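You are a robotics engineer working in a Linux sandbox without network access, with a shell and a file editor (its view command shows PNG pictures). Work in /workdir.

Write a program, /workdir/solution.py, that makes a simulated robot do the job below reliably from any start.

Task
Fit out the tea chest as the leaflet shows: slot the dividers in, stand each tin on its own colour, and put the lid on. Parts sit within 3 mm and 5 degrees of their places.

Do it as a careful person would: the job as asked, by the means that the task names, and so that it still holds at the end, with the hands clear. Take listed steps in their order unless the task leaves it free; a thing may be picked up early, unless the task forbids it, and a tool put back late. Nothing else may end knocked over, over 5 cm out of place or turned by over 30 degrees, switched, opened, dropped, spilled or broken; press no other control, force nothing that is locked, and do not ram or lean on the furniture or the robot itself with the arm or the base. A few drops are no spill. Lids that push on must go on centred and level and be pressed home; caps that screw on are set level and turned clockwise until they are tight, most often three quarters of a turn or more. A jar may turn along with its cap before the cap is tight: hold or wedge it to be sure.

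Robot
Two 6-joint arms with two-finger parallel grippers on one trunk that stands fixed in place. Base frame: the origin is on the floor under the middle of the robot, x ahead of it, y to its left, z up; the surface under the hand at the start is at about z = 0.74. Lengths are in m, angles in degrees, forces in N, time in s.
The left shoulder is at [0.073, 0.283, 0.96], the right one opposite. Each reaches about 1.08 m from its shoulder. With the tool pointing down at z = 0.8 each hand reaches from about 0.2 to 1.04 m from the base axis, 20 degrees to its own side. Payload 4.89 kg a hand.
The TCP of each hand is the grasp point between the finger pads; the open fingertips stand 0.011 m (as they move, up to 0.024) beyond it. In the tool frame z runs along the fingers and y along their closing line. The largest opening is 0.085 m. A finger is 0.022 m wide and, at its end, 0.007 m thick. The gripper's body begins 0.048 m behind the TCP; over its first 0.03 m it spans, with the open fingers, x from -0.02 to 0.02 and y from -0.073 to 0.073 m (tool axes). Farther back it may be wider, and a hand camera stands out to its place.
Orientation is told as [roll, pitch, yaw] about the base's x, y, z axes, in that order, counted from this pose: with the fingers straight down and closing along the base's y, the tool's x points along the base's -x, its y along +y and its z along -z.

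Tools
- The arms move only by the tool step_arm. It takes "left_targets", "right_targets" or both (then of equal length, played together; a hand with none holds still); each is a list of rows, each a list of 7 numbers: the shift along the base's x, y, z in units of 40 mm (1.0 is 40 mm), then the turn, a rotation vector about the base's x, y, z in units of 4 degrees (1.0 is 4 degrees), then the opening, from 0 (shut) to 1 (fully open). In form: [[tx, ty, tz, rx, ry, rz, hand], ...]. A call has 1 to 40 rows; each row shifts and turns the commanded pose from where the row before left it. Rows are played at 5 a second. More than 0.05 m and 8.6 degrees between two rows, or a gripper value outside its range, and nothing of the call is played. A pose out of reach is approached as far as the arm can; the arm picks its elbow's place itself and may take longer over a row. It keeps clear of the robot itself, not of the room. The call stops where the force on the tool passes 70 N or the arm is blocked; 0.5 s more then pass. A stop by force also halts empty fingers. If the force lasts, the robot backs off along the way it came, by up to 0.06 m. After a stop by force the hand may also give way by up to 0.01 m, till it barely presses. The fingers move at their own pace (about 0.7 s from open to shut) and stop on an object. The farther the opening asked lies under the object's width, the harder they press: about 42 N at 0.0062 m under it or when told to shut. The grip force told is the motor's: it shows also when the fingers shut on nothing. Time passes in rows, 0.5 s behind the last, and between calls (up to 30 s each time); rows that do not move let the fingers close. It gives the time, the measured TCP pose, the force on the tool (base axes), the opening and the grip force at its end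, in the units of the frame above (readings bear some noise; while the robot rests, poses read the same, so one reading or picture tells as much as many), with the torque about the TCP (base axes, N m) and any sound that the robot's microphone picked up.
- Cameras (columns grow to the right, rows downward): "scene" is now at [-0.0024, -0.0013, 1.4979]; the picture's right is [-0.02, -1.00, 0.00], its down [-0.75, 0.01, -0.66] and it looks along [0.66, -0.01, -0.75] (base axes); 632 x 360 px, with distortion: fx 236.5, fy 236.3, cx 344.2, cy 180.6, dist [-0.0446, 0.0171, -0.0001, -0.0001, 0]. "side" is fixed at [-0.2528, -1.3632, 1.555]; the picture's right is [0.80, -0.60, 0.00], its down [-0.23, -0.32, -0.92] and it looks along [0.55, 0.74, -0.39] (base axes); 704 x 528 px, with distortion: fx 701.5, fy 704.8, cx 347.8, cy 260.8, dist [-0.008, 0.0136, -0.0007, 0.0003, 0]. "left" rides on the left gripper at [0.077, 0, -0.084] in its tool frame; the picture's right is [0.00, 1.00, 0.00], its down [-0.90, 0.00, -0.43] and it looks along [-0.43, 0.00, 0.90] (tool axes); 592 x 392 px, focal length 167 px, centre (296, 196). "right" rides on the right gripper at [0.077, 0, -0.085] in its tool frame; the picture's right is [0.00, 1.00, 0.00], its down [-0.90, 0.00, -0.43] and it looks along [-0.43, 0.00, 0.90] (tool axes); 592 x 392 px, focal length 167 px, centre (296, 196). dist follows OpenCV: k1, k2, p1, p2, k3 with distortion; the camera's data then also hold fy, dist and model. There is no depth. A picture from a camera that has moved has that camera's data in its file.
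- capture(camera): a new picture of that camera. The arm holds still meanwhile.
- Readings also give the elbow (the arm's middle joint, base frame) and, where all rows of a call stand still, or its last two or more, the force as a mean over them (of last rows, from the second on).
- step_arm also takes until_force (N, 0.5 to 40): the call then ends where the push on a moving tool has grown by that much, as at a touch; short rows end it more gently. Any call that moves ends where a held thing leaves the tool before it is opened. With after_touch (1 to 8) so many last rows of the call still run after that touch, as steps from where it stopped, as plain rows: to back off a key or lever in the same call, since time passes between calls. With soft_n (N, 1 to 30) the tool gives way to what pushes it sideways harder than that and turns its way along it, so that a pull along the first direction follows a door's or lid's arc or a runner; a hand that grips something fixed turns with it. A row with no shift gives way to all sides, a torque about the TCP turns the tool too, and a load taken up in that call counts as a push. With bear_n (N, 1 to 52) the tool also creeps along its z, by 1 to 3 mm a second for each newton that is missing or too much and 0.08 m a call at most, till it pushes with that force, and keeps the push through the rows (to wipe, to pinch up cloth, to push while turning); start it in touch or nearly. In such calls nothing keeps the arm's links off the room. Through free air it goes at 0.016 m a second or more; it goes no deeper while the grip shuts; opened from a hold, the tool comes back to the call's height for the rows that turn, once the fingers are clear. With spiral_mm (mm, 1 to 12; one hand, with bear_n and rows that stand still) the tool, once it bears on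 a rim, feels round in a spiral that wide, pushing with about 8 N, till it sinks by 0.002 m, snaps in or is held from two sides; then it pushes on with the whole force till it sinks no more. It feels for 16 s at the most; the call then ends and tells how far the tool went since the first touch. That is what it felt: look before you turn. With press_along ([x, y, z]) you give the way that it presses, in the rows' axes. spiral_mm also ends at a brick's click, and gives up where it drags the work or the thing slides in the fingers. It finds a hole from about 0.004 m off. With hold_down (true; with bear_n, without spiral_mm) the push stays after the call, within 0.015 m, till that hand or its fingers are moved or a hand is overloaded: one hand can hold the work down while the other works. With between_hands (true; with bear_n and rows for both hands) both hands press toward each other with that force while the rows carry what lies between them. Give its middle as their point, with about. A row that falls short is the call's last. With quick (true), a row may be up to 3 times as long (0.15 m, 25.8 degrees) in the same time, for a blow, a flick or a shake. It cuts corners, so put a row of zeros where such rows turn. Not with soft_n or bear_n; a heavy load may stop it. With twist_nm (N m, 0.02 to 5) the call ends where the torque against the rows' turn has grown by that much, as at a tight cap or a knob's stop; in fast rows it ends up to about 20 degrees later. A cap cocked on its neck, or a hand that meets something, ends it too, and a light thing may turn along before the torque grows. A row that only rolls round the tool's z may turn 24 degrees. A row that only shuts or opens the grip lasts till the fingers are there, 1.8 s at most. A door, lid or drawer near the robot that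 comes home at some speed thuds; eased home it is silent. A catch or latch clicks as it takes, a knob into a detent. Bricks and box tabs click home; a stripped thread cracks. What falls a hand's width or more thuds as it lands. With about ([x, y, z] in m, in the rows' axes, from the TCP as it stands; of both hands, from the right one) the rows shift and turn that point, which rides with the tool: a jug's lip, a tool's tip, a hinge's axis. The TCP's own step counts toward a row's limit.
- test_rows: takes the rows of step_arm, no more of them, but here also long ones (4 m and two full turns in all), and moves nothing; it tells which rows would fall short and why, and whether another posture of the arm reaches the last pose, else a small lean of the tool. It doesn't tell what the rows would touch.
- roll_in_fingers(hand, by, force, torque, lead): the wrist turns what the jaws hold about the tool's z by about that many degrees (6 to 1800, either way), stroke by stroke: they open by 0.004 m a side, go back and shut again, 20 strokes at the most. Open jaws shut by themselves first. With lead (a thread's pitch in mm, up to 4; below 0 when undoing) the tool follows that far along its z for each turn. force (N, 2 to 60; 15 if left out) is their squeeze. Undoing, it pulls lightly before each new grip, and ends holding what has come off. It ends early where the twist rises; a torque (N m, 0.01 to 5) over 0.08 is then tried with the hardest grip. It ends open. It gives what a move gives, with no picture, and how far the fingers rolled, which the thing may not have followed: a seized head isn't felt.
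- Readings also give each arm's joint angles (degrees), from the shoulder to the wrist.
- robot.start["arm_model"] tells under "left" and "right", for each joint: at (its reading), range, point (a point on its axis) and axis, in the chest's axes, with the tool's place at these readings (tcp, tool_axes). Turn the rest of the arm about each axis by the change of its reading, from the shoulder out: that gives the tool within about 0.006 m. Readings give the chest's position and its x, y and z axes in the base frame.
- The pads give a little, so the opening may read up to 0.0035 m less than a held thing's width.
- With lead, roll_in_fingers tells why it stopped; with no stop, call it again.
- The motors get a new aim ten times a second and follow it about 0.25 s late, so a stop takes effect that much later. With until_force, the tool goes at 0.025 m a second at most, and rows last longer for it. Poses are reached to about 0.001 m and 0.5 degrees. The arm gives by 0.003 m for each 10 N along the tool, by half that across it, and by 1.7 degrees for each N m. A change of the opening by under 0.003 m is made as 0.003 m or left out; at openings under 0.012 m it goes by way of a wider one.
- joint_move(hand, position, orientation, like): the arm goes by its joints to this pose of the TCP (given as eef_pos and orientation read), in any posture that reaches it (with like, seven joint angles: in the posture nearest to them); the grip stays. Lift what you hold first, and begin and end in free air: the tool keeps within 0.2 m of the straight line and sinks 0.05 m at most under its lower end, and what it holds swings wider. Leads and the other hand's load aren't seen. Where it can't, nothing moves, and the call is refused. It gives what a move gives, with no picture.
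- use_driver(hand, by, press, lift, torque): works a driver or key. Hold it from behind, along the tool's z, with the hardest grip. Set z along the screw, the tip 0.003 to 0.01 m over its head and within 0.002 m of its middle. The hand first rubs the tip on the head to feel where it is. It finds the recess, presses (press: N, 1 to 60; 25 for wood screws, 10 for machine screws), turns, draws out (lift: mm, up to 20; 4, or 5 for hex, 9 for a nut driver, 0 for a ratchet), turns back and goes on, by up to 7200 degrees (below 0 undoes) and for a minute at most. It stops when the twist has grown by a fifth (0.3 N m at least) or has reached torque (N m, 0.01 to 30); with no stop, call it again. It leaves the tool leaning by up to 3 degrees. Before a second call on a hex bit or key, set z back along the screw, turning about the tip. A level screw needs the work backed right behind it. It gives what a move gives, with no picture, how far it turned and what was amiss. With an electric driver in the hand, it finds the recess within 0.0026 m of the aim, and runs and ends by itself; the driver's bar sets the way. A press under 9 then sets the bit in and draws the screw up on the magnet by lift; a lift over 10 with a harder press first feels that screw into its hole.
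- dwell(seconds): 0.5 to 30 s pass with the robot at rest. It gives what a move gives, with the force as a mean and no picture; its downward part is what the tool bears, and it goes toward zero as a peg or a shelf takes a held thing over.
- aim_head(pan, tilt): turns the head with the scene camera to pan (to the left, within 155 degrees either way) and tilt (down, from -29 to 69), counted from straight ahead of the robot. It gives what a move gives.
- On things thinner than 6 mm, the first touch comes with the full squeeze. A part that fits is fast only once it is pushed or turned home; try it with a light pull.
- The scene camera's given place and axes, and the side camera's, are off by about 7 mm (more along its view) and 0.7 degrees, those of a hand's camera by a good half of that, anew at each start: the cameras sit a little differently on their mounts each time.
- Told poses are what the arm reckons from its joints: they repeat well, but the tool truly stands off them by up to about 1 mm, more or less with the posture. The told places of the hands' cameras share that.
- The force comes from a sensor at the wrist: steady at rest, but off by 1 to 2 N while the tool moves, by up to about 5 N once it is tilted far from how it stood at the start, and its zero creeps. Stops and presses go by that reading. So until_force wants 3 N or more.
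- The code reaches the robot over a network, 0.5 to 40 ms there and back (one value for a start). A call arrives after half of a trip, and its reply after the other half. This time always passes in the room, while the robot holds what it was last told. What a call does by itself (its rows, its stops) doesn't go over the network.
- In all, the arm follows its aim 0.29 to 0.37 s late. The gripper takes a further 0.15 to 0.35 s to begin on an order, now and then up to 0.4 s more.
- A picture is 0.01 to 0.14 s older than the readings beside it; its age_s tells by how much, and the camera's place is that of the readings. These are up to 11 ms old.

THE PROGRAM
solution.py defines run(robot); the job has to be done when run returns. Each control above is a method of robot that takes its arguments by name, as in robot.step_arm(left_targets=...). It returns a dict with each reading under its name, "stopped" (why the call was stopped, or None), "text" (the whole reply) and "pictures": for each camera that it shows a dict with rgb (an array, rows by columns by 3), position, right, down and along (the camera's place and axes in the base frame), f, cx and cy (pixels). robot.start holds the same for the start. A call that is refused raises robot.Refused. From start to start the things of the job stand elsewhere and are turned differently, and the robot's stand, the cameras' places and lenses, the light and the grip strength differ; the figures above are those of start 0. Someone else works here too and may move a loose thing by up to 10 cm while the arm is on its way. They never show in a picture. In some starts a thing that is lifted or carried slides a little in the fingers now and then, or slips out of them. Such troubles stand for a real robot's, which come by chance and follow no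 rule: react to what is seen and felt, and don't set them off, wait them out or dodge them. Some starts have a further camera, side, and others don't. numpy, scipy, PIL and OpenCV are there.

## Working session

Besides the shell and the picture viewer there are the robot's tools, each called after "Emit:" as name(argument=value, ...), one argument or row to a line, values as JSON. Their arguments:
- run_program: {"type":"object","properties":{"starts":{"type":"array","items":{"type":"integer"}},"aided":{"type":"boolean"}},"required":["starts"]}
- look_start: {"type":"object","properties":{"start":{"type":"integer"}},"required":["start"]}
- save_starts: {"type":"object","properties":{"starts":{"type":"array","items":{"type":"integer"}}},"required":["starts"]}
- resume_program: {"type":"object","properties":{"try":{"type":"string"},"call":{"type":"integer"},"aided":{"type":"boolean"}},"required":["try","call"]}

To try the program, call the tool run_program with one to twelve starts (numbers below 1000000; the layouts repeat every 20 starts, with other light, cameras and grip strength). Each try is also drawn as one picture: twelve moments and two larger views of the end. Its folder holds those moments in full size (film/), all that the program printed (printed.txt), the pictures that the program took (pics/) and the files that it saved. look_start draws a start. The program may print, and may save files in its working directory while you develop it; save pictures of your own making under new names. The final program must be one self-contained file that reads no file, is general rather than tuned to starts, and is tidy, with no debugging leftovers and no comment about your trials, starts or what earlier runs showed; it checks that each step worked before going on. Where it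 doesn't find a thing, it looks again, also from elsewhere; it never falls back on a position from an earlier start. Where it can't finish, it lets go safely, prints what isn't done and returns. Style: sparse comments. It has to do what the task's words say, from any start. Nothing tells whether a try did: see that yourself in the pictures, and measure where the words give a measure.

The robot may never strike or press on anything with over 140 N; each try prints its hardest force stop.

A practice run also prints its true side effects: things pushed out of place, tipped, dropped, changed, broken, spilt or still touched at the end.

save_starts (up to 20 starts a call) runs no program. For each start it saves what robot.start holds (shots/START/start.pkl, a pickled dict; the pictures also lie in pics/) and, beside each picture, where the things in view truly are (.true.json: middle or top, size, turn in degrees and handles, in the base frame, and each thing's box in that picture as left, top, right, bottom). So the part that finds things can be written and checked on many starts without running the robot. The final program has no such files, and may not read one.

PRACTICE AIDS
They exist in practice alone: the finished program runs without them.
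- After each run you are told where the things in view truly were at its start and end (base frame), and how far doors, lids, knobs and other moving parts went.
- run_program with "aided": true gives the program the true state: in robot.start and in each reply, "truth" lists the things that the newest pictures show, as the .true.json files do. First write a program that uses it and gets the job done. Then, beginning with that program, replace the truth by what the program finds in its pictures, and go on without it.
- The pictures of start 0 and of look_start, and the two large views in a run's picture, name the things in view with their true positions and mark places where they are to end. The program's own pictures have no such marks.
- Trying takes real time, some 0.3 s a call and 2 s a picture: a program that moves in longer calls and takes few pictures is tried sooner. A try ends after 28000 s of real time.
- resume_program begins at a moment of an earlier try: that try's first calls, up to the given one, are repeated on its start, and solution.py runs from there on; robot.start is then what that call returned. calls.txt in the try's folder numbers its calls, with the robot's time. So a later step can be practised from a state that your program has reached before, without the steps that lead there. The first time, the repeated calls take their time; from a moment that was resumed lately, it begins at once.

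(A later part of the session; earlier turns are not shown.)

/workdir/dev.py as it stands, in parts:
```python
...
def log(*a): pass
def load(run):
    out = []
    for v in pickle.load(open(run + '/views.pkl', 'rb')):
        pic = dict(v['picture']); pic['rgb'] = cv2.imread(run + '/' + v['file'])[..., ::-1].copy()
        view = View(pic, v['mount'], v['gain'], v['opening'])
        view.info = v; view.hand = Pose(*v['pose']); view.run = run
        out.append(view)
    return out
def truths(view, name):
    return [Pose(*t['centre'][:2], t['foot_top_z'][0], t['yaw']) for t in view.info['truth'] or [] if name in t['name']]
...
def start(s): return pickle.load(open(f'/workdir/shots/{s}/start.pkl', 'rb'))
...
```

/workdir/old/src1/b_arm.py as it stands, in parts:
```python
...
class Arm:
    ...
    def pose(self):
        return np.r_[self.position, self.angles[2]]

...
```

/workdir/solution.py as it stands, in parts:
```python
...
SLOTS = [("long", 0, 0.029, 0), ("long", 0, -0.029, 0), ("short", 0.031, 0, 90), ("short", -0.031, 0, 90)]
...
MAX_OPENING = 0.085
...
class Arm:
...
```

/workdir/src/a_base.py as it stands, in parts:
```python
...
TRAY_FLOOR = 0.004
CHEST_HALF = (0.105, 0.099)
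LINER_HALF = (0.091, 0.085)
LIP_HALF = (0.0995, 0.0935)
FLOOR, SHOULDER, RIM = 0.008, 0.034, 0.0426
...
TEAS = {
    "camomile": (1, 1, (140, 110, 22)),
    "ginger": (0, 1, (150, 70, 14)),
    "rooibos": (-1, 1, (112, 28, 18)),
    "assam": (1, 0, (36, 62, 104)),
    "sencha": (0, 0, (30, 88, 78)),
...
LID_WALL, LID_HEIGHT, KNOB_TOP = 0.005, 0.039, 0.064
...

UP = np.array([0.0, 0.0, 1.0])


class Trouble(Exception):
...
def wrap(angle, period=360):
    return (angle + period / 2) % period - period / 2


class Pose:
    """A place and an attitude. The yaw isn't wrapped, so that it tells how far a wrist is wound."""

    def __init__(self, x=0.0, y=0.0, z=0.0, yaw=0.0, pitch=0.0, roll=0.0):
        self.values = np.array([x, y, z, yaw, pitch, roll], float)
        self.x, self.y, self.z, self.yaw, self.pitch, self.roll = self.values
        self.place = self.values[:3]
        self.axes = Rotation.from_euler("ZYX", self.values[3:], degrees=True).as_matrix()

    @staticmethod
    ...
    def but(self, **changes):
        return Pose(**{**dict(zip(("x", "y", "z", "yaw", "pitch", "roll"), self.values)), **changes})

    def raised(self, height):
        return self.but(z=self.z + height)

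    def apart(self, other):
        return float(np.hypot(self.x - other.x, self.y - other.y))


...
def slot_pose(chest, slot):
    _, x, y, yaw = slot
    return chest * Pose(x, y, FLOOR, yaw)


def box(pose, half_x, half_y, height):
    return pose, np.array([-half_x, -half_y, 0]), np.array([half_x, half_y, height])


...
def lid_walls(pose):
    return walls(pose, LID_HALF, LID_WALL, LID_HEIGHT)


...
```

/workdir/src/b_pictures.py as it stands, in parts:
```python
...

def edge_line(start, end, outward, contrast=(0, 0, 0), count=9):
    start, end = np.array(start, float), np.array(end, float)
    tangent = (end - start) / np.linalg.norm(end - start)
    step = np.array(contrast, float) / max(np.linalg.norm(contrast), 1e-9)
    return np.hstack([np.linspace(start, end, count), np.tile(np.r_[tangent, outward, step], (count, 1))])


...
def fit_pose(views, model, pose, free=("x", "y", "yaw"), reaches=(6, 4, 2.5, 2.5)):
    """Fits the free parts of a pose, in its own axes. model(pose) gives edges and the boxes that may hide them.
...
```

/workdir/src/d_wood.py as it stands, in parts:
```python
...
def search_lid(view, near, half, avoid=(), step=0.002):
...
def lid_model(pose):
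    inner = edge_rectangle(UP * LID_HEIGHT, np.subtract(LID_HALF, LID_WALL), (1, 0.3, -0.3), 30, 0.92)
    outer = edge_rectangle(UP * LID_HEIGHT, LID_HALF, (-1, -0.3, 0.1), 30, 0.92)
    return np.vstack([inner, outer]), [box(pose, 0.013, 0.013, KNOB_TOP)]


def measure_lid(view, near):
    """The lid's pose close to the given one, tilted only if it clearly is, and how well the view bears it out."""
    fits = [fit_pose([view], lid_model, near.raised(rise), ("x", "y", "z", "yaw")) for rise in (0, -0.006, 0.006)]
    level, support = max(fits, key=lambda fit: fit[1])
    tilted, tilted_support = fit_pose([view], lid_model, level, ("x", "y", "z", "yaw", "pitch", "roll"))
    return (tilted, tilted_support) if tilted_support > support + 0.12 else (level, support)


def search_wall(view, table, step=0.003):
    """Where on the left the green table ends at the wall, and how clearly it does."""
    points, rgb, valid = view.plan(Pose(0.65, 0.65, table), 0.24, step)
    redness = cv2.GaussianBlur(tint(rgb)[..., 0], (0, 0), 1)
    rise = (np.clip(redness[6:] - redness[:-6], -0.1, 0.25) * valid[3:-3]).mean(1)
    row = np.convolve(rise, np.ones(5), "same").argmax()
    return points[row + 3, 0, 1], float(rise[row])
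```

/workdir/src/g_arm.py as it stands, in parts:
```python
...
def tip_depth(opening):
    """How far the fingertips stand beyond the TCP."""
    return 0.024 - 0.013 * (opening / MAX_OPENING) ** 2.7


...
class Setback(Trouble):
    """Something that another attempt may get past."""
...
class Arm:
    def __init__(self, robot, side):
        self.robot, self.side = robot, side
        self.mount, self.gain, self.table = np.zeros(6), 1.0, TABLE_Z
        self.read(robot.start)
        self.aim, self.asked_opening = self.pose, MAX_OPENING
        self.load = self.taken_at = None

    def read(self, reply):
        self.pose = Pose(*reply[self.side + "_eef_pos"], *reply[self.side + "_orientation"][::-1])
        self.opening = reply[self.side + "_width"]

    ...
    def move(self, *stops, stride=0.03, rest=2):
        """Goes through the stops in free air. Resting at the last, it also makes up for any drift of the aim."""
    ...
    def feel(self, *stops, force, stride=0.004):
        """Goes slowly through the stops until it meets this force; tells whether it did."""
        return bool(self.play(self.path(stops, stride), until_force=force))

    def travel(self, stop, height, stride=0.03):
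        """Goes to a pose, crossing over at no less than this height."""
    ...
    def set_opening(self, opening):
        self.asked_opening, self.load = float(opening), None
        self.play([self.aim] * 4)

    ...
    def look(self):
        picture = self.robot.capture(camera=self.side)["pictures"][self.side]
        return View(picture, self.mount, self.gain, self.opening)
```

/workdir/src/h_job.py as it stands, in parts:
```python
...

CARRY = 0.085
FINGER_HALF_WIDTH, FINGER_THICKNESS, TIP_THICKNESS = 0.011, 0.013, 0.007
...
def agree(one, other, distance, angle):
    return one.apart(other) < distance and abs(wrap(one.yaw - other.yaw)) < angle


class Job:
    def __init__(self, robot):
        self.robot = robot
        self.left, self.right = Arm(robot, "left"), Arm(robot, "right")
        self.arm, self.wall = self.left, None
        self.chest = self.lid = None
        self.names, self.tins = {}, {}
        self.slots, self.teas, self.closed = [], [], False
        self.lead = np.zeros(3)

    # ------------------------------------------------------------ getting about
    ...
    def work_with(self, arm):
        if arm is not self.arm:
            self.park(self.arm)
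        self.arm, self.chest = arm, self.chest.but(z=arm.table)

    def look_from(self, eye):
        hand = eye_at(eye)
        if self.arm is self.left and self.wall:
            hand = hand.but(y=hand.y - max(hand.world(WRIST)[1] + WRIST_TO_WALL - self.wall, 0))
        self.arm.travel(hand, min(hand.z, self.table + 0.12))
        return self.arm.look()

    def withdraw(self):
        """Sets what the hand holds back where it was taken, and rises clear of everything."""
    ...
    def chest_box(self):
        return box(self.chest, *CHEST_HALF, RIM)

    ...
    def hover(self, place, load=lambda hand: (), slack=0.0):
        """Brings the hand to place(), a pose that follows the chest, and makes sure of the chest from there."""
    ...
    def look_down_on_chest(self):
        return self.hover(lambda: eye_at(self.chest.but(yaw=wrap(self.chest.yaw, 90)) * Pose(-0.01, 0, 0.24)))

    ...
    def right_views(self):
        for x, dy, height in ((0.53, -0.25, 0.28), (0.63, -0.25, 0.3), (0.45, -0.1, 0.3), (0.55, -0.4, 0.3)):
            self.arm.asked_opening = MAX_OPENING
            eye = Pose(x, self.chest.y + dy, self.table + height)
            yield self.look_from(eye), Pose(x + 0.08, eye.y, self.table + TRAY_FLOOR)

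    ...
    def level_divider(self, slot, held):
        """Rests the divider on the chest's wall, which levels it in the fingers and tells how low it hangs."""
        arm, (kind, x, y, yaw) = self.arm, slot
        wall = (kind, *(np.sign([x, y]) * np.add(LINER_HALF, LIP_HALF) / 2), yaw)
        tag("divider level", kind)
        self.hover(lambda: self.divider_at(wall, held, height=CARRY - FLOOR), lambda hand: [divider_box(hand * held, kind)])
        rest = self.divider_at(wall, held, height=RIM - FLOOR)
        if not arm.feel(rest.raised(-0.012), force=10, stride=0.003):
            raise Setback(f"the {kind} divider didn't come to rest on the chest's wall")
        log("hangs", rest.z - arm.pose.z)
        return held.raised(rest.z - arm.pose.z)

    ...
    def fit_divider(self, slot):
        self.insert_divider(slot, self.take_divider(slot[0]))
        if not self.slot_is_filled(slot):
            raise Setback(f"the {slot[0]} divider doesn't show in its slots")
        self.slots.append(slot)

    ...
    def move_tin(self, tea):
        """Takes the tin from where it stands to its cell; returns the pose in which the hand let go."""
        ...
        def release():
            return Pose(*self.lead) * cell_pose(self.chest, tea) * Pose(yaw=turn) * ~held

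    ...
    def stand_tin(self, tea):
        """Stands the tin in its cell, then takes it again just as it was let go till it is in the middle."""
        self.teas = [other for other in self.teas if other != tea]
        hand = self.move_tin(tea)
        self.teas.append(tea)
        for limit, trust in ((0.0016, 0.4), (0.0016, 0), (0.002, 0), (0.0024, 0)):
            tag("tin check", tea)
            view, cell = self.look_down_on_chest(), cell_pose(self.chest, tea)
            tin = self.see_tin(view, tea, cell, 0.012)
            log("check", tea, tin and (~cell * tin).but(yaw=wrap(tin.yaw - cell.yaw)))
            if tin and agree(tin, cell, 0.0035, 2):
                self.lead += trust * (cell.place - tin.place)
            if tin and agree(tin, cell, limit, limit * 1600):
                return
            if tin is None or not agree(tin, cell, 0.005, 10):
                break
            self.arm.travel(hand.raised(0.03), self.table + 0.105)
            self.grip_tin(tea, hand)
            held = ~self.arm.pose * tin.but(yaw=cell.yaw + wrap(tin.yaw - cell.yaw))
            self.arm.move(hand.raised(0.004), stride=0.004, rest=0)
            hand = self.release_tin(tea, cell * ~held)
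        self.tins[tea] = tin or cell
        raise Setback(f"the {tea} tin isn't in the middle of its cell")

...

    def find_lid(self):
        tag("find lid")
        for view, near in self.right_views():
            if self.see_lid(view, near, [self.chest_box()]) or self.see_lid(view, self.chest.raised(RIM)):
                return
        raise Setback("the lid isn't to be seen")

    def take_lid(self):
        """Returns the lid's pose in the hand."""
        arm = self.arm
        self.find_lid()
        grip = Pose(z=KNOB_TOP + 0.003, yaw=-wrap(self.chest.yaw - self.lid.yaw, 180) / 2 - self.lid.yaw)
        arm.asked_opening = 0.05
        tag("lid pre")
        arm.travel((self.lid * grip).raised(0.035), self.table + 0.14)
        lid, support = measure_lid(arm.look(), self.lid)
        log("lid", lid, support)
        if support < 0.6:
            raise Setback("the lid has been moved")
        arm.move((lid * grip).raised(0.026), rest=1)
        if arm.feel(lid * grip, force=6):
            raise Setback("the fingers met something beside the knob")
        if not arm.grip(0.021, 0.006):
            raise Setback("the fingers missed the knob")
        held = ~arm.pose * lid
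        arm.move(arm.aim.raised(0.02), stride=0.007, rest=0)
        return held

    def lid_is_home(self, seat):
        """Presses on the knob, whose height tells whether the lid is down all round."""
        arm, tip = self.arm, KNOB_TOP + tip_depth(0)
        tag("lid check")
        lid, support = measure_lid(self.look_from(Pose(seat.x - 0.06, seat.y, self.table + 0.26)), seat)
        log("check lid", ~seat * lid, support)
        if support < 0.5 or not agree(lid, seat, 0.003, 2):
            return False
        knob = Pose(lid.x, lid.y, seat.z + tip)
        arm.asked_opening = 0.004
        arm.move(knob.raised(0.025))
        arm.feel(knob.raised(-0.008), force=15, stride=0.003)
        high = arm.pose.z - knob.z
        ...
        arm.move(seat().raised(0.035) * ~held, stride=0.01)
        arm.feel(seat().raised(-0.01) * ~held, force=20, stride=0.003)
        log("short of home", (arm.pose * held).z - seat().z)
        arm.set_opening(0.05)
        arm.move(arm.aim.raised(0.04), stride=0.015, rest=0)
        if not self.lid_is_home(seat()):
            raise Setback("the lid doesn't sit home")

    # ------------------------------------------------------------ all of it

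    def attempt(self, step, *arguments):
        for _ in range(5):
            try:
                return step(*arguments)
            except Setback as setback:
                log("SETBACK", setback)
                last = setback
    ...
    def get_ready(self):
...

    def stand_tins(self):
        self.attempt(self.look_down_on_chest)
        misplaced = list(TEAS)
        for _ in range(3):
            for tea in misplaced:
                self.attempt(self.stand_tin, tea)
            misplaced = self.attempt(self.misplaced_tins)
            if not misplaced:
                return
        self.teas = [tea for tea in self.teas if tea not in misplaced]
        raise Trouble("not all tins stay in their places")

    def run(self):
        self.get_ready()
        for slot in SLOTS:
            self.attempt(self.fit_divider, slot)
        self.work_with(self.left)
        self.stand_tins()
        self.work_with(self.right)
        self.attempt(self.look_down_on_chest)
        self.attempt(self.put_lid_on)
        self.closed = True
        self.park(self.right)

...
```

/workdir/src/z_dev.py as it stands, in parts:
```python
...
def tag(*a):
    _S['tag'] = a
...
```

View /workdir/v/a.png

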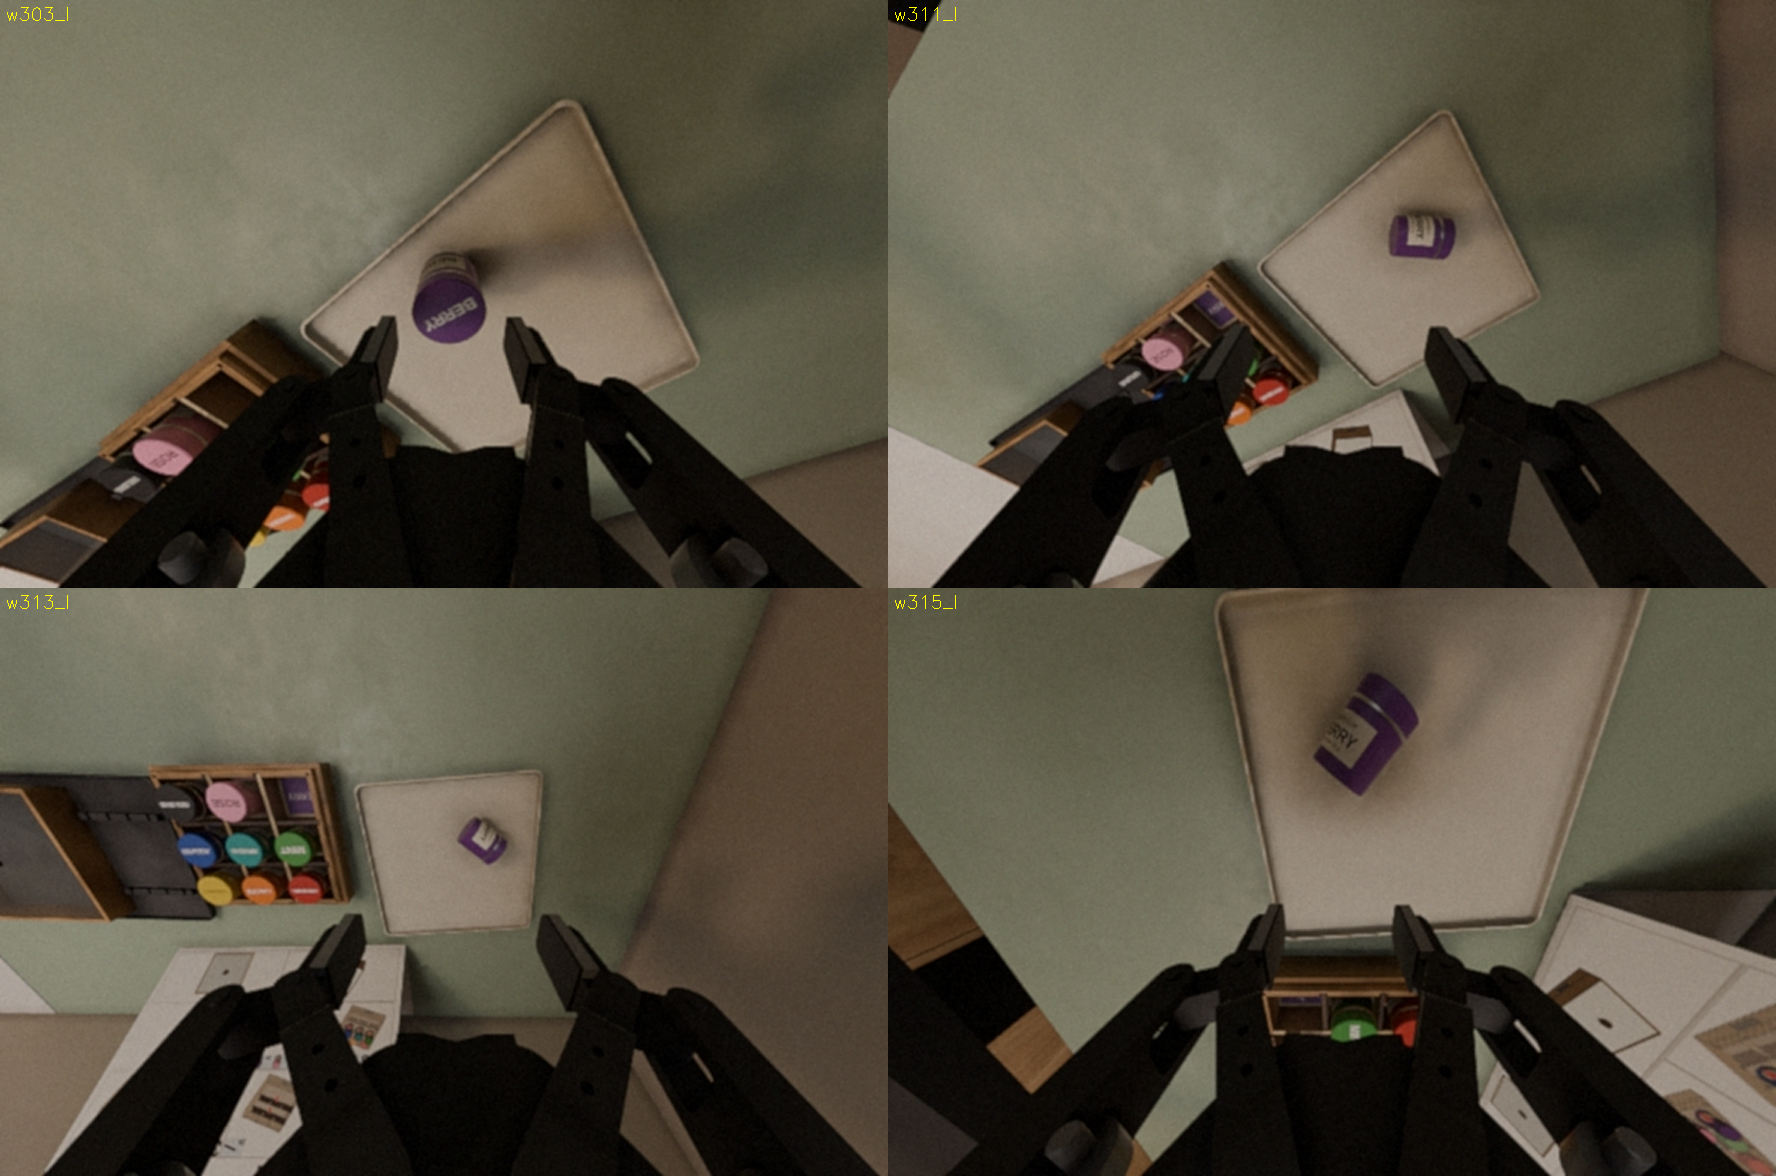

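```bash
cd /workdir && python3 - <<'E'
def sub(f,a,b):
    s=open(f).read(); assert s.count(a)==1,(f,a,s.count(a)); open(f,'w').write(s.replace(a,b))
def between(f,a,b,new):
    s=open(f).read(); i=s.index(a); j=s.index(b,i); open(f,'w').write(s[:i]+new+s[j:])
sub('src/d_wood.py','(-1, -0.3, 0.1), 30','(-0.8, 0.3, 0.5), 30')
between('src/d_wood.py','def measure_lid','def search_wall','''def measure_lid(views, guesses):
    """The lid's pose that the views bear out best, tilted only if it clearly is, and how well they do."""
    fits = []
    for guess in guesses:
        level = fit_pose(views, lid_model, guess, ALL_AXES[:4], WIDE_REACHES)
        tilted, support = fit_pose(views, lid_model, level[0], ALL_AXES, WIDE_REACHES)
        fits += [level, (tilted, support - 0.07)]
    return best_of(fits)


''')
sub('src/a_base.py','''class Pose:
''','''def best_of(scored):
    return max(scored, key=lambda item: item[-1])


class Pose:
''')
sub('src/a_base.py','''UP = np.array([0.0, 0.0, 1.0])
''','''UP = np.array([0.0, 0.0, 1.0])
ALL_AXES = ("x", "y", "z", "yaw", "pitch", "roll")
''')
sub('src/a_base.py','''zip(("x", "y", "z", "yaw", "pitch", "roll"), self.values)''','zip(ALL_AXES, self.values)')
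sub('src/b_pictures.py','''def edge_line(''','''WIDE_REACHES = (16, 10, 6, 4, 2.5, 2.5)


def edge_line(''')
between('src/h_job.py','    def find_lid(self):','    # ------------------------------------------------------------ all of it','''    def find_lid(self):
        """Notes the lid's pose, be it on its tray or on the chest; returns a view from above it."""
        tag("find lid")
        for view, near in self.right_views():
            rough, score = best_of([search_lid(view, near, 0.2, [self.chest_box()]),
                                    search_lid(view, self.chest.raised(RIM), 0.2)])
            log("rough lid", rough, score)
            if score < 0.25:
                continue
            view = self.look_from(Pose(rough.x - 0.05, rough.y, rough.z + 0.26))
            guesses = [search_lid(view, rough.but(z=self.table + level), 0.05)[0] for level in (TRAY_FLOOR, 0.025, 0.045)]
            lid, support = measure_lid([view], guesses + [guess * Pose(yaw=90) for guess in guesses])
            log("lid", lid, support)
            if support > 0.7:
                self.lid = lid
                return view
        raise Setback("the lid isn't to be seen")

    def take_lid(self, above, goal):
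        """Takes the lid by its knob, with the wrist's turn toward the goal shared out; returns its pose in the hand."""
        arm = self.arm
        grip = Pose(z=KNOB_TOP + 0.003, yaw=-wrap(goal.yaw - self.lid.yaw, 180) / 2 - self.lid.yaw)
        arm.asked_opening = 0.05
        tag("lid pre")
        arm.travel((self.lid * grip).raised(0.035), self.table + 0.15)
        lid, support = measure_lid([above, arm.look()], [self.lid])
        log("lid", lid, support)
        if support < 0.65:
            raise Setback("the lid has been moved")
        arm.move(lid * grip.raised(0.026), rest=1)
        if arm.feel(lid * grip, force=6):
            raise Setback("the fingers met something beside the knob")
        if not arm.grip(0.023, 0.006):
            raise Setback("the fingers missed the knob")
        held = ~arm.pose * lid
        arm.move(arm.aim.raised(0.02), stride=0.007, rest=0)
        return held

    def lower_lid(self, hand, force):
        arm = self.arm
        arm.move(hand.raised(0.035), stride=0.01)
        arm.feel(hand.raised(-0.01), force=force, stride=0.003)
        log("short of home", arm.pose.z - hand.z)
        arm.set_opening(0.05)
        arm.move(arm.aim.raised(0.04), stride=0.015, rest=0)

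    def lid_is_home(self):
        """Presses on the knob, whose height tells whether the lid is down all round."""
        arm, seat = self.arm, turned_like(self.chest, self.lid).raised(SHOULDER)
        log("check lid", ~seat * self.lid)
        if not agree(self.lid, seat, 0.003, 2):
            return False
        knob = Pose(self.lid.x, self.lid.y, seat.z + KNOB_TOP + tip_depth(0))
        arm.asked_opening = 0.004
        arm.move(knob.raised(0.025))
        arm.feel(knob.raised(-0.008), force=15, stride=0.003)
        high = arm.pose.z - knob.z
        log("NOTE knob", high)
        arm.move(knob.raised(0.05), rest=0)
        return abs(high) < 0.0025

    def put_lid_on(self):
        arm, above = self.arm, self.find_lid()
        self.lid_rest = self.lid_rest or self.lid
        held = self.take_lid(above, self.chest)

        def seat():
            return turned_like(self.chest, arm.pose * held).raised(SHOULDER)

        tag("lid hover")
        for _ in range(3):
            view = self.hover(lambda: seat().but(z=self.table + CARRY) * ~held, lambda hand: lid_walls(hand * held), 0.003)
            expected = arm.pose * held
            lid, support = measure_lid([view], [expected * Pose(yaw=turn) for turn in (0, -12, 12)])
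            log("in hand", ~expected * lid, support)
            if support < 0.6:
                raise Setback("the lid isn't to be seen in the hand")
            held = ~arm.pose * lid
            if agree(lid, expected, 0.003, 2):
                break
        self.lower_lid(seat() * ~held, 20)
        tag("lid check")
        view = self.look_from(Pose(self.chest.x - 0.06, self.chest.y, self.table + 0.26))
        self.lid, support = measure_lid([view], [self.chest.raised(SHOULDER)])
        if support < 0.7 or not self.lid_is_home():
            raise Setback("the lid doesn't sit home")

    def close_chest(self):
        """After a mishap, the lid is laid back where it lay, so that the tins can be seen to first."""
        if self.lid_rest:
            above = self.find_lid()
            if self.lid_is_home():
                return
            if self.lid.apart(self.lid_rest) > 0.05:
                held = self.take_lid(above, self.lid_rest)
                hand = turned_like(self.lid_rest, self.arm.pose * held) * ~held
                self.arm.travel(hand.raised(0.04), self.table + CARRY + 0.02 - held.z, stride=0.02)
                self.lower_lid(hand, 6)
            self.stand_tins([])
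        self.look_down_on_chest()
        self.put_lid_on()

''')
sub('src/h_job.py','''class Job:''','''def turned_like(pose, other):
    """The pose, by half turns as near to the other's yaw as may be."""
    return pose.but(yaw=other.yaw + wrap(pose.yaw - other.yaw, 180))


class Job:''')
sub('src/h_job.py','self.chest = self.lid = None','self.chest = self.lid = self.lid_rest = None')
sub('src/h_job.py','''    def stand_tins(self):
        self.attempt(self.look_down_on_chest)
        misplaced = list(TEAS)
''','''    def stand_tins(self, misplaced):
        self.attempt(self.look_down_on_chest)
''')
sub('src/h_job.py','''        self.stand_tins()
        self.work_with(self.right)
        self.attempt(self.look_down_on_chest)
        self.attempt(self.put_lid_on)
''','''        self.stand_tins(list(TEAS))
        self.work_with(self.right)
        self.attempt(self.close_chest)
''')
sub('src/h_job.py','''        self.lead = np.zeros(3)
''','')
sub('src/h_job.py','Pose(*self.lead)','Pose(*arm.lead)')
sub('src/h_job.py','self.lead +=','self.arm.lead +=')
sub('src/g_arm.py','''        self.load = self.taken_at = None
''','''        self.load = self.taken_at = None
        self.lead = np.zeros(3)
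''')
sub('src/h_job.py','''        wall = (kind, *(np.sign([x, y]) * np.add(LINER_HALF, LIP_HALF) / 2), yaw)
''','''        wall = min(((kind, *(side * np.sign([x, y]) * np.add(LINER_HALF, LIP_HALF) / 2), yaw) for side in (-1, 1)),
                   key=lambda wall: slot_pose(self.chest, wall).apart(arm.pose))
''')
E
cat > t21.py <<'E'
from dev import *
import time
for run,ns in (('runs/015_start20',(399,401,403,405,407)),('runs/016_start24',(425,428,430,441,444))):
  vs={v.info['n']:v for v in load(run)}
  for n in ns:
    v=vs[n]; tt=[t for t in v.info['truth'] if 'lid' in t['name']]; c=truths(vs[ns[0]],'tea chest') or [Pose(.613,-.015,.74)]
    t0=time.time()
    rough=[search_lid(v,Pose(v.eye[0]+.08,v.eye[1],.744),.2,[box(c[0],*CHEST_HALF,RIM)]),search_lid(v,c[0].raised(RIM),.2)]
    r=best_of(rough)[0]
    g=[search_lid(v,r.but(z=.74+l),.05)[0] for l in (.004,.025,.045)]
    lid,s=measure_lid([v],g+[x*Pose(yaw=90) for x in g])
    print(n,v.info['tag'],[round(x[1],2) for x in rough],lid*Pose(z=.032),round(s,2),tt and (tt[0]['centre'],tt[0]['yaw'],tt[0]['tilt']),round(time.time()-t0,1))
E
python3 t21.py
```

```text
399 ('slip',) [0.26, 0.63] <616.2 -37.4 820.5 | 9.4 -0.3 9.6> 0.93 ([0.616, -0.037, 0.82], -171.0, 10) 6.2
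401 ('find lid',) [0.19, 0.34] <615.4 -38.4 821.4 | -170.4 0.1 -9.1> 0.84 ([0.616, -0.037, 0.82], -171.0, 10) 5.7
403 ('find lid',) [0.22, 0.31] <613.4 -41.0 823.3 | 8.4 -1.8 8.0> 0.9 ([0.616, -0.037, 0.82], -171.0, 10) 4.7
405 ('find lid',) [0.25, 0.47] <615.9 -37.3 821.0 | -170.6 0.4 -9.6> 0.87 ([0.616, -0.037, 0.82], -171.0, 10) 3.7
407 ('lid pre',) [0.26, 0.42] <616.0 -37.1 820.5 | 9.4 -0.4 9.6> 0.92 ([0.616, -0.037, 0.82], -171.0, 10) 3.9
425 ('lid check',) [0.24, 0.65] <541.5 0.6 816.0 | -88.2 0.0 0.0> 0.99 ([0.541, 0.0, 0.815], -88.0, 0) 4.1
428 ('find lid',) [0.19, 0.43] <541.7 -0.0 815.8 | -88.2 0.0 0.0> 0.98 ([0.541, 0.0, 0.815], -88.0, 0) 3.7
430 ('lid pre',) [0.23, 0.57] <541.1 0.7 815.9 | -88.2 0.0 0.0> 0.99 ([0.541, 0.0, 0.815], -88.0, 0) 3.6
441 ('find lid',) [0.22, 0.4] <543.2 -0.6 806.7 | -92.6 0.0 0.0> 0.98 ([0.542, -0.001, 0.806], -93.0, 0) 3.2
444 ('lid pre',) [0.24, 0.51] <542.2 -0.1 806.7 | 87.4 0.0 0.0> 0.99 ([0.542, -0.001, 0.806], -93.0, 0) 3.3
```

```bash
cd /workdir && cat > src/zz_drop.py <<'E'

# ======================= practice only: made-up drops =======================
_D = dict(rng=None, left=None, plan=None, done={})
_grip0 = Arm.grip
def _grip1(self, width, tolerance):
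    ok = _grip0(self, width, tolerance)
    key = _D.get('key')
    if ok and key is not None and _D['plan'](key) and not _D['done'].get(key):
        _D['done'][key] = True
        _D['left'] = _D['rng'].uniform(0.5, 10) if _D['rng'].random() < 0.75 else _D['rng'].uniform(10, 30)
        log('NOTE drop planned', key, _D['left'])
    return ok
Arm.grip = _grip1
class _Dropper:
    def __init__(s, r): s._r, s.start, s.Refused = r, r.start, r.Refused
    def __getattr__(s, name):
        def call(**kw):
            if name == 'step_arm' and _D['left'] is not None:
                h = 'left' if 'left_targets' in kw else 'right'
                rows = [list(r) for r in kw[h + '_targets']]
                if rows[0][6] > 0: _D['left'] = None
                elif _D['left'] < len(rows) + 2.5:
                    k = min(int(_D['left']), len(rows)); _D['left'] = None
                    rows = (rows + [[0] * 7 for _ in range(4)])[:min(k + 3, 40)]
                    for r in rows[k:]: r[6] = (_D['w'] + 0.007) / 0.085
                    kw[h + '_targets'] = rows
                    o = dict(getattr(s._r, name)(**kw)); o['stopped'] = 'the held thing left the tool'
                    return o
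                else: _D['left'] -= len(rows) + 2.5
            o = getattr(s._r, name)(**kw)
            if name == 'step_arm': _D['w'] = o[('left' if 'left_targets' in kw else 'right') + '_width']
            return o
        return call
_run2 = run
def run(robot):
    _D['rng'] = np.random.default_rng(int(abs(robot.start['left_eef_pos'][0]) * 1e4 + robot.start['pictures']['scene']['rgb'].mean() * 100) + SEED)
    _run2(_Dropper(robot))
_attempt0 = Job.attempt
def _attempt1(self, step, *a):
    if step.__name__ in ('fit_divider', 'stand_tin', 'close_chest'): _D['key'] = (step.__name__, *a)
    return _attempt0(self, step, *a)
Job.attempt = _attempt1
E
cat > exp_survey.py <<'E'
SEED = 0
_D['plan'] = lambda key: True
def _exp(self):
    self.get_ready()
    def views(x, y):
        tag('dropped', *_D['key'])
        self.withdraw(); self.arm.asked_opening = MAX_OPENING
        for dx, dy, h in ((-0.05, 0, 0.27), (-0.05, 0.1, 0.22), (-0.05, -0.1, 0.22)):
            self.look_from(Pose(x + dx, min(y + dy, .36), self.table + h))
    for slot in SLOTS[0], SLOTS[2], SLOTS[3]:
        _D['key'] = ('fit_divider', slot)
        try: self.fit_divider(slot)
        except Slip: views(self.arm.pose.x, self.arm.pose.y)
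        except Setback as e: log('SETBACK', e); self.withdraw()
    self.work_with(self.left); self.look_down_on_chest()
    for tea in TEAS:
        _D['key'] = ('stand_tin', tea)
        try: self.move_tin(tea)
        except Slip: views(self.arm.pose.x, self.arm.pose.y)
        except Trouble as e: log('SETBACK', e); self.withdraw()
Job.run = _exp
E
cat > mkexp.sh <<'E'
cd /workdir; cat src/[a-y]_*.py src/z_dev.py src/zz_drop.py $1 > solution.py; python3 -m py_compile solution.py
E
sh mkexp.sh exp_survey.py; sed -i 's/^CARRY = 0.085/CARRY = 0.085/' src/h_job.py; grep -n CARRY src/*.py
```

```text
src/h_job.py:3:CARRY = 0.085
src/h_job.py:67:            arm.travel(arm.taken_at.raised(0.05), arm.taken_at.z + CARRY, stride=0.02)
src/h_job.py:222:        self.hover(lambda: self.divider_at(wall, held, height=CARRY - FLOOR), lambda hand: [divider_box(hand * held, kind)])
src/h_job.py:263:            arm.move(arm.aim.but(z=self.table + CARRY - held.z), stride=0.005)
src/h_job.py:401:        self.hover(lambda: release().raised(CARRY - FLOOR), lambda hand: tin_boxes(hand * held), 0.002)
src/h_job.py:514:            view = self.hover(lambda: seat().but(z=self.table + CARRY) * ~held, lambda hand: lid_walls(hand * held), 0.003)
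src/h_job.py:539:                self.arm.travel(hand.raised(0.04), self.table + CARRY + 0.02 - held.z, stride=0.02)
```

```bash
cd /workdir && sed -i 's/^CARRY = 0.085/CARRY, DIVIDER_CARRY = 0.078, 0.06/; s/height=CARRY - FLOOR), lambda hand: \[divider_box/height=DIVIDER_CARRY - FLOOR), lambda hand: [divider_box/; s/z=self.table + CARRY - held.z), stride=0.005/z=self.table + DIVIDER_CARRY - held.z), stride=0.005/' src/h_job.py && grep -n "0.066" src/h_job.py; sh mkexp.sh exp_survey.py
```

```text
402:        arm.move(release().raised(0.066))
```

Emit:
run_program(
  starts=[0,1,2,3,5],
  aided=true,
)

```text
start 0: the program ran to its end; ended at 401 s after 247 calls; force stops 0; side effects: chest berry on the floor; picture: runs/017_start0/film.png
truly, at the start (base frame, m): tea chest middle [0.613, -0.015, 0.761], turned -172.0 degrees; long divider middle [0.672, -0.173, 0.76], turned 0.0 degrees; short divider middle [0.673, -0.229, 0.76], turned 0.0 degrees; long divider middle [0.673, -0.201, 0.76], turned 0.0 degrees; short divider middle [0.673, -0.257, 0.76], turned 0.0 degrees; rooibos tin middle [0.675, 0.246, 0.772], turned -106.0 degrees; ginger tin middle [0.587, 0.337, 0.772], turned -108.0 degrees; camomile tin middle [0.751, 0.278, 0.772], turned -57.0 degrees; mint tin middle [0.606, 0.182, 0.772], turned -74.0 degrees; sencha tin middle [0.761, 0.201, 0.772], turned -108.0 degrees; assam tin middle [0.664, 0.346, 0.772], turned -57.0 degrees; berry tin middle [0.508, 0.182, 0.768], turned -42.0 degrees; rose tin middle [0.742, 0.356, 0.772], turned -74.0 degrees; oolong tin middle [0.575, 0.258, 0.772], turned -16.0 degrees; glazed lid middle [0.674, -0.378, 0.776], turned -90.0 degrees; cream tray middle [0.674, 0.269, 0.747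], turned -83.0 degrees
truly, at the end (base frame, m): tea chest middle [0.613, -0.015, 0.761], turned -172.0 degrees; long divider middle [0.672, -0.173, 0.76], turned 0.0 degrees; short divider middle [0.707, -0.001, 0.799], turned -82.0 degrees; long divider middle [0.672, -0.2, 0.76], turned 0.0 degrees; short divider middle [0.674, -0.241, 0.756], turned -9.0 degrees; rooibos tin middle [0.676, 0.245, 0.772], turned -99.0 degrees; ginger tin middle [0.647, 0.205, 0.765], turned -128.0 degrees; camomile tin middle [0.621, 0.116, 0.762], turned -83.0 degrees; mint tin middle [0.606, 0.181, 0.772], turned -75.0 degrees; sencha tin middle [0.613, -0.014, 0.776], turned -176.0 degrees; assam tin middle [0.648, 0.305, 0.766], turned 172.0 degrees; berry tin middle [-0.037, 0.289, 0.022], turned -106.0 degrees; rose tin middle [0.733, 0.335, 0.772], turned -72.0 degrees; oolong tin middle [0.516, 0.13, 0.762], turned -88.0 degrees; glazed lid middle [0.674, -0.381, 0.776], turned -90.0 degrees; cream tray middle [0.674, 0.269, 0.747], turned -83.0 degrees
END calls 247 cpu 44

start 1: the program ran to its end; ended at 397 s after 248 calls; force stops 0; side effects: none; picture: runs/017_start1/film.png
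truly, at the start (base frame, m): tea chest middle [0.65, 0.083, 0.761], turned -90.0 degrees; long divider middle [0.693, -0.101, 0.76], turned -11.0 degrees; short divider middle [0.683, -0.156, 0.76], turned -11.0 degrees; long divider middle [0.688, -0.128, 0.76], turned -11.0 degrees; short divider middle [0.678, -0.183, 0.76], turned -11.0 degrees; rooibos tin middle [0.627, 0.276, 0.772], turned -104.0 degrees; ginger tin middle [0.565, 0.439, 0.772], turned -121.0 degrees; camomile tin middle [0.712, 0.346, 0.772], turned -70.0 degrees; mint tin middle [0.549, 0.284, 0.772], turned -87.0 degrees; sencha tin middle [0.705, 0.269, 0.772], turned -121.0 degrees; assam tin middle [0.642, 0.432, 0.772], turned -70.0 degrees; berry tin middle [0.557, 0.362, 0.772], turned -104.0 degrees; rose tin middle [0.72, 0.424, 0.772], turned -87.0 degrees; oolong tin middle [0.635, 0.354, 0.772], turned -121.0 degrees; glazed lid middle [0.655, -0.302, 0.776], turned -101.0 degrees; cream tray middle [0.635, 0.354, 0.747], turned -96.0 degrees
truly, at the end (base frame, m): tea chest middle [0.65, 0.082, 0.761], turned -90.0 degrees; long divider middle [0.693, -0.101, 0.76], turned -11.0 degrees; short divider middle [0.65, -0.013, 0.799], turned 0.0 degrees; long divider middle [0.689, -0.128, 0.76], turned -10.0 degrees; short divider middle [0.679, -0.186, 0.766], turned -11.0 degrees; rooibos tin middle [0.643, 0.285, 0.766], turned 178.0 degrees; ginger tin middle [0.687, 0.117, 0.77], turned -146.0 degrees; camomile tin middle [0.712, 0.348, 0.772], turned -71.0 degrees; mint tin middle [0.55, 0.285, 0.772], turned -85.0 degrees; sencha tin middle [0.654, 0.084, 0.776], turned -90.0 degrees; assam tin middle [0.651, 0.404, 0.765], turned -21.0 degrees; berry tin middle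 [0.57, 0.33, 0.772], turned -104.0 degrees; rose tin middle [0.609, 0.127, 0.776], turned -87.0 degrees; oolong tin middle [0.615, 0.212, 0.776], turned -103.0 degrees; glazed lid middle [0.655, -0.307, 0.776], turned -101.0 degrees; cream tray middle [0.635, 0.354, 0.747], turned -96.0 degrees
END calls 248 cpu 40

start 2: the program ran to its end; ended at 396 s after 235 calls; force stops 0; side effects: none; picture: runs/017_start2/film.png
truly, at the start (base frame, m): tea chest middle [0.643, 0.003, 0.761], turned 172.0 degrees; long divider middle [0.679, -0.172, 0.76], turned -4.0 degrees; short divider middle [0.675, -0.228, 0.76], turned -4.0 degrees; long divider middle [0.677, -0.2, 0.76], turned -4.0 degrees; short divider middle [0.673, -0.256, 0.76], turned -4.0 degrees; rooibos tin middle [0.696, 0.206, 0.772], turned -106.0 degrees; ginger tin middle [0.641, 0.372, 0.772], turned -123.0 degrees; camomile tin middle [0.784, 0.272, 0.772], turned -72.0 degrees; mint tin middle [0.619, 0.217, 0.772], turned -89.0 degrees; sencha tin middle [0.794, 0.186, 0.772], turned -88.0 degrees; assam tin middle [0.718, 0.36, 0.772], turned -72.0 degrees; berry tin middle [0.55, 0.264, 0.768], turned 169.0 degrees; rose tin middle [0.796, 0.349, 0.772], turned -89.0 degrees; oolong tin middle [0.682, 0.281, 0.772], turned 157.0 degrees; glazed lid middle [0.665, -0.377, 0.776], turned -94.0 degrees; black tray middle [0.669, -0.317, 0.747], turned -94.0 degrees
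truly, at the end (base frame, m): tea chest middle [0.643, 0.003, 0.761], turned 172.0 degrees; long divider middle [0.679, -0.172, 0.76], turned -4.0 degrees; short divider middle [0.676, -0.228, 0.76], turned -4.0 degrees; long divider middle [0.677, -0.2, 0.76], turned -4.0 degrees; short divider middle [0.673, -0.256, 0.76], turned -4.0 degrees; rooibos tin middle [0.696, 0.206, 0.772], turned -98.0 degrees; ginger tin middle [0.64, 0.324, 0.772], turned -138.0 degrees; camomile tin middle [0.784, 0.272, 0.772], turned -72.0 degrees; mint tin middle [0.678, -0.001, 0.776], turned 176.0 degrees; sencha tin middle [0.629, 0.004, 0.776], turned -175.0 degrees; assam tin middle [0.658, 0.24, 0.766], turned -124.0 degrees; berry tin middle [0.391, 0.568, 0.762], turned -70.0 degrees; rose tin middle [0.762, 0.177, 0.766], turned -85.0 degrees; oolong tin middle [0.684, 0.282, 0.772], turned 159.0 degrees; glazed lid middle [0.665, -0.377, 0.776], turned -94.0 degrees; cream tray middle [0.707, 0.283, 0.747], turned -98.0 degrees
END calls 235 cpu 45

start 3: the program ran to its end; ended at 399 s after 248 calls; force stops 0; side effects: none; picture: runs/017_start3/film.png
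truly, at the start (base frame, m): tea chest middle [0.633, -0.01, 0.761], turned -91.0 degrees; long divider middle [0.624, -0.173, 0.76], turned -5.0 degrees; short divider middle [0.619, -0.229, 0.76], turned -5.0 degrees; long divider middle [0.621, -0.201, 0.76], turned -5.0 degrees; short divider middle [0.616, -0.257, 0.76], turned -5.0 degrees; rooibos tin middle [0.659, 0.177, 0.772], turned -96.0 degrees; ginger tin middle [0.576, 0.331, 0.772], turned -113.0 degrees; camomile tin middle [0.735, 0.257, 0.772], turned -62.0 degrees; mint tin middle [0.565, 0.24, 0.772], turned 108.0 degrees; sencha tin middle [0.727, 0.164, 0.772], turned 17.0 degrees; assam tin middle [0.654, 0.333, 0.772], turned -62.0 degrees; berry tin middle [0.509, 0.143, 0.768], turned 55.0 degrees; rose tin middle [0.732, 0.335, 0.772], turned -79.0 degrees; oolong tin middle [0.657, 0.255, 0.772], turned -113.0 degrees; glazed lid middle [0.606, -0.377, 0.776], turned -95.0 degrees; black tray middle [0.611, -0.318, 0.747], turned -95.0 degrees
truly, at the end (base frame, m): tea chest middle [0.633, -0.01, 0.761], turned -91.0 degrees; long divider middle [0.624, -0.172, 0.76], turned -5.0 degrees; short divider middle [0.619, -0.229, 0.76], turned -5.0 degrees; long divider middle [0.612, -0.181, 0.767], turned -5.0 degrees; short divider middle [0.616, -0.257, 0.76], turned -5.0 degrees; rooibos tin middle [0.576, -0.022, 0.769], turned -164.0 degrees; ginger tin middle [0.567, 0.165, 0.765], turned -157.0 degrees; camomile tin middle [0.766, 0.017, 0.762], turned 84.0 degrees; mint tin middle [0.565, 0.308, 0.766], turned -44.0 degrees; sencha tin middle [0.728, 0.163, 0.772], turned 11.0 degrees; assam tin middle [0.655, 0.333, 0.772], turned -57.0 degrees; berry tin middle [0.455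, 0.261, 0.768], turned 42.0 degrees; rose tin middle [0.711, 0.288, 0.772], turned -78.0 degrees; oolong tin middle [0.659, 0.255, 0.772], turned -118.0 degrees; glazed lid middle [0.606, -0.377, 0.776], turned -95.0 degrees; black tray middle [0.611, -0.318, 0.747], turned -95.0 degrees
END calls 248 cpu 40

start 5: the program ran to its end; ended at 438 s after 276 calls; force stops 0; side effects: none; picture: runs/017_start5/film.png
truly, at the start (base frame, m): tea chest middle [0.621, 0.028, 0.761], turned -77.0 degrees; long divider middle [0.69, -0.177, 0.76], turned -6.0 degrees; short divider middle [0.685, -0.233, 0.76], turned -6.0 degrees; long divider middle [0.688, -0.205, 0.76], turned -6.0 degrees; short divider middle [0.682, -0.261, 0.76], turned -6.0 degrees; rooibos tin middle [0.509, 0.238, 0.768], turned -103.0 degrees; ginger tin middle [0.579, 0.387, 0.772], turned -115.0 degrees; camomile tin middle [0.735, 0.309, 0.772], turned -64.0 degrees; mint tin middle [0.623, 0.23, 0.772], turned -119.0 degrees; sencha tin middle [0.734, 0.231, 0.772], turned -115.0 degrees; assam tin middle [0.657, 0.387, 0.772], turned -64.0 degrees; berry tin middle [0.579, 0.309, 0.772], turned -98.0 degrees; rose tin middle [0.735, 0.387, 0.772], turned -81.0 degrees; oolong tin middle [0.657, 0.309, 0.772], turned -115.0 degrees; glazed lid middle [0.67, -0.381, 0.776], turned -96.0 degrees; black tray middle [0.676, -0.321, 0.747], turned -96.0 degrees
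truly, at the end (base frame, m): tea chest middle [0.569, 0.008, 0.761], turned -76.0 degrees; long divider middle [0.69, -0.177, 0.76], turned -6.0 degrees; short divider middle [0.603, -0.116, 0.742], turned 9.0 degrees; long divider middle [0.656, 0.022, 0.799], turned -73.0 degrees; short divider middle [0.682, -0.269, 0.765], turned -6.0 degrees; rooibos tin middle [0.445, 0.252, 0.762], turned -104.0 degrees; ginger tin middle [0.581, 0.352, 0.772], turned -119.0 degrees; camomile tin middle [0.64, -0.039, 0.776], turned -73.0 degrees; mint tin middle [0.561, 0.15, 0.761], turned -33.0 degrees; sencha tin middle [0.67, 0.158, 0.768], turned -59.0 degrees; assam tin middle [0.652, 0.352, 0.772], turned -65.0 degrees; berry tin middle [0.559, 0.249, 0.772], turned -102.0 degrees; rose tin middle [0.724, 0.37, 0.772], turned -79.0 degrees; oolong tin middle [0.527, -0.068, 0.776], turned -82.0 degrees; glazed lid middle [0.67, -0.385, 0.776], turned -96.0 degrees; cream tray middle [0.657, 0.309, 0.747], turned -90.0 degrees
END calls 276 cpu 47
```

```bash
cd /workdir && cat > drops.py <<'E'
import re,sys
for run in sys.argv[1:]:
    L=open(run+'/log.txt').read().split('\n'); print('==',run)
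    for i,l in enumerate(L):
        if 'drop planned' in l:
            m=re.search(r"\((.*)\) (\S+)$",l); name='divider' if 'divider' in l else 'lid' if 'close' in l else re.search(r"'stand_tin', '(\w+)'",l).group(1)
            out=[]; gone=False
            for x in L[i+1:i+60]:
                if 'drop planned' in x: break
                if 'TRUTH' in x and name in x: out.append(x.strip()[6:])
                if 'SETBACK' in x and 'slipped' not in x: break
                if re.search(r'\] (search div|tin \w+ \w+ <.*\d$)',x) and out: break
            print('  ',name,round(float(m.group(2)),1),out[-1] if out else 'same place')
E
python3 drops.py runs/017_* | sed 's/ tin//; s/ divider//2' | awk '{printf "%s;", $0} /==/{print ""}' | sed 's/   / /g'
```

```text
== runs/017_start0;
 divider 2.1 same place; divider 28.7 short ([0.707, -0.001, 0.799], -82.0, 0); divider 8.3 short ([0.674, -0.242, 0.757], -9.0, 85); camomile 9.4 camomile ([0.621, 0.116, 0.762], -83.0, 90); ginger 5.2 ginger ([0.65, 0.209, 0.766], -127.0, 90); rooibos 1.2 rooibos ([0.676, 0.245, 0.772], -99.0, 0); assam 9.3 assam ([0.616, 0.187, 0.828], -106.0, 0); sencha 26.0 sencha ([0.613, -0.014, 0.776], -176.0, 0); oolong 14.1 oolong ([0.514, 0.136, 0.762], -83.0, 90); rose 4.8 rose ([0.733, 0.335, 0.772], -72.0, 0); berry 6.2 berry ([-0.037, 0.289, 0.022], -106.0, 90);== runs/017_start1;
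 divider 3.5 same place; divider 17.3 short ([0.65, -0.012, 0.799], 0.0, 0); divider 3.7 short ([0.68, -0.185, 0.766], -11.0, 8); camomile 1.5 same place; ginger 26.8 ginger ([0.687, 0.117, 0.77], -146.0, 90); rooibos 5.0 rooibos ([0.643, 0.285, 0.766], 178.0, 90); assam 5.6 assam ([0.652, 0.401, 0.766], -23.0, 90); sencha 15.4 sencha ([0.653, 0.084, 0.776], -90.0, 0); mint 0.6 mint ([0.55, 0.285, 0.772], -85.0, 0); oolong 9.5 oolong ([0.615, 0.212, 0.776], -103.0, 34); rose 16.4 rose ([0.609, 0.127, 0.776], -87.0, 0); berry 5.0 berry ([0.57, 0.33, 0.772], -104.0, 0);== runs/017_start2;
 divider 1.2 same place; divider 7.4 short ([0.675, -0.228, 0.78], -4.0, 0); divider 4.6 same place; ginger 4.6 ginger ([0.64, 0.324, 0.772], -138.0, 0); rooibos 1.1 rooibos ([0.695, 0.206, 0.772], -98.0, 0); assam 8.5 assam ([0.659, 0.242, 0.766], -123.0, 90); sencha 25.2 sencha ([0.642, 0.003, 0.776], -175.0, 0); mint 30.0 mint ([0.678, -0.001, 0.776], 176.0, 0); oolong 1.7 same place; rose 9.0 rose ([0.762, 0.177, 0.766], -85.0, 90); berry 1.5 berry ([0.391, 0.568, 0.762], -70.0, 90);== runs/017_start3;
 divider 8.1 long ([0.612, -0.181, 0.767], -5.0, 42); divider 2.8 same place; divider 2.5 same place; camomile 10.8 camomile ([0.71, 0.069, 0.811], -73.0, 0); ginger 7.7 ginger ([0.567, 0.165, 0.766], -154.0, 90); rooibos 7.3 rooibos ([0.576, -0.022, 0.769], -164.0, 90); assam 2.6 assam ([0.655, 0.333, 0.772], -57.0, 0); sencha 2.3 sencha ([0.728, 0.163, 0.772], 11.0, 0); mint 7.0 mint ([0.565, 0.308, 0.766], -44.0, 90); oolong 2.2 oolong ([0.659, 0.255, 0.772], -118.0, 0); rose 5.2 rose ([0.711, 0.288, 0.772], -78.0, 0); berry 11.3 berry ([0.455, 0.261, 0.768], 42.0, 180);== runs/017_start5;
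 divider 17.0 long ([0.656, 0.022, 0.799], -73.0, 0); divider 23.9 short ([0.603, -0.116, 0.742], 9.0, 90); divider 6.6 short ([0.682, -0.269, 0.765], -6.0, 37); camomile 25.6 camomile ([0.64, -0.039, 0.776], -73.0, 0); ginger 3.6 ginger ([0.581, 0.352, 0.772], -119.0, 0); rooibos 4.0 rooibos ([0.445, 0.252, 0.762], -104.0, 90); assam 4.7 assam ([0.652, 0.352, 0.772], -65.0, 0); sencha 8.8 sencha ([0.67, 0.158, 0.768], -59.0, 73); mint 6.0 mint ([0.561, 0.15, 0.761], -33.0, 90); oolong 23.9 oolong ([0.527, -0.068, 0.776], -82.0, 0); rose 3.2 rose ([0.724, 0.37, 0.772], -79.0, 0); berry 5.9 berry ([0.559, 0.249, 0.772], -102.0, 0);
```

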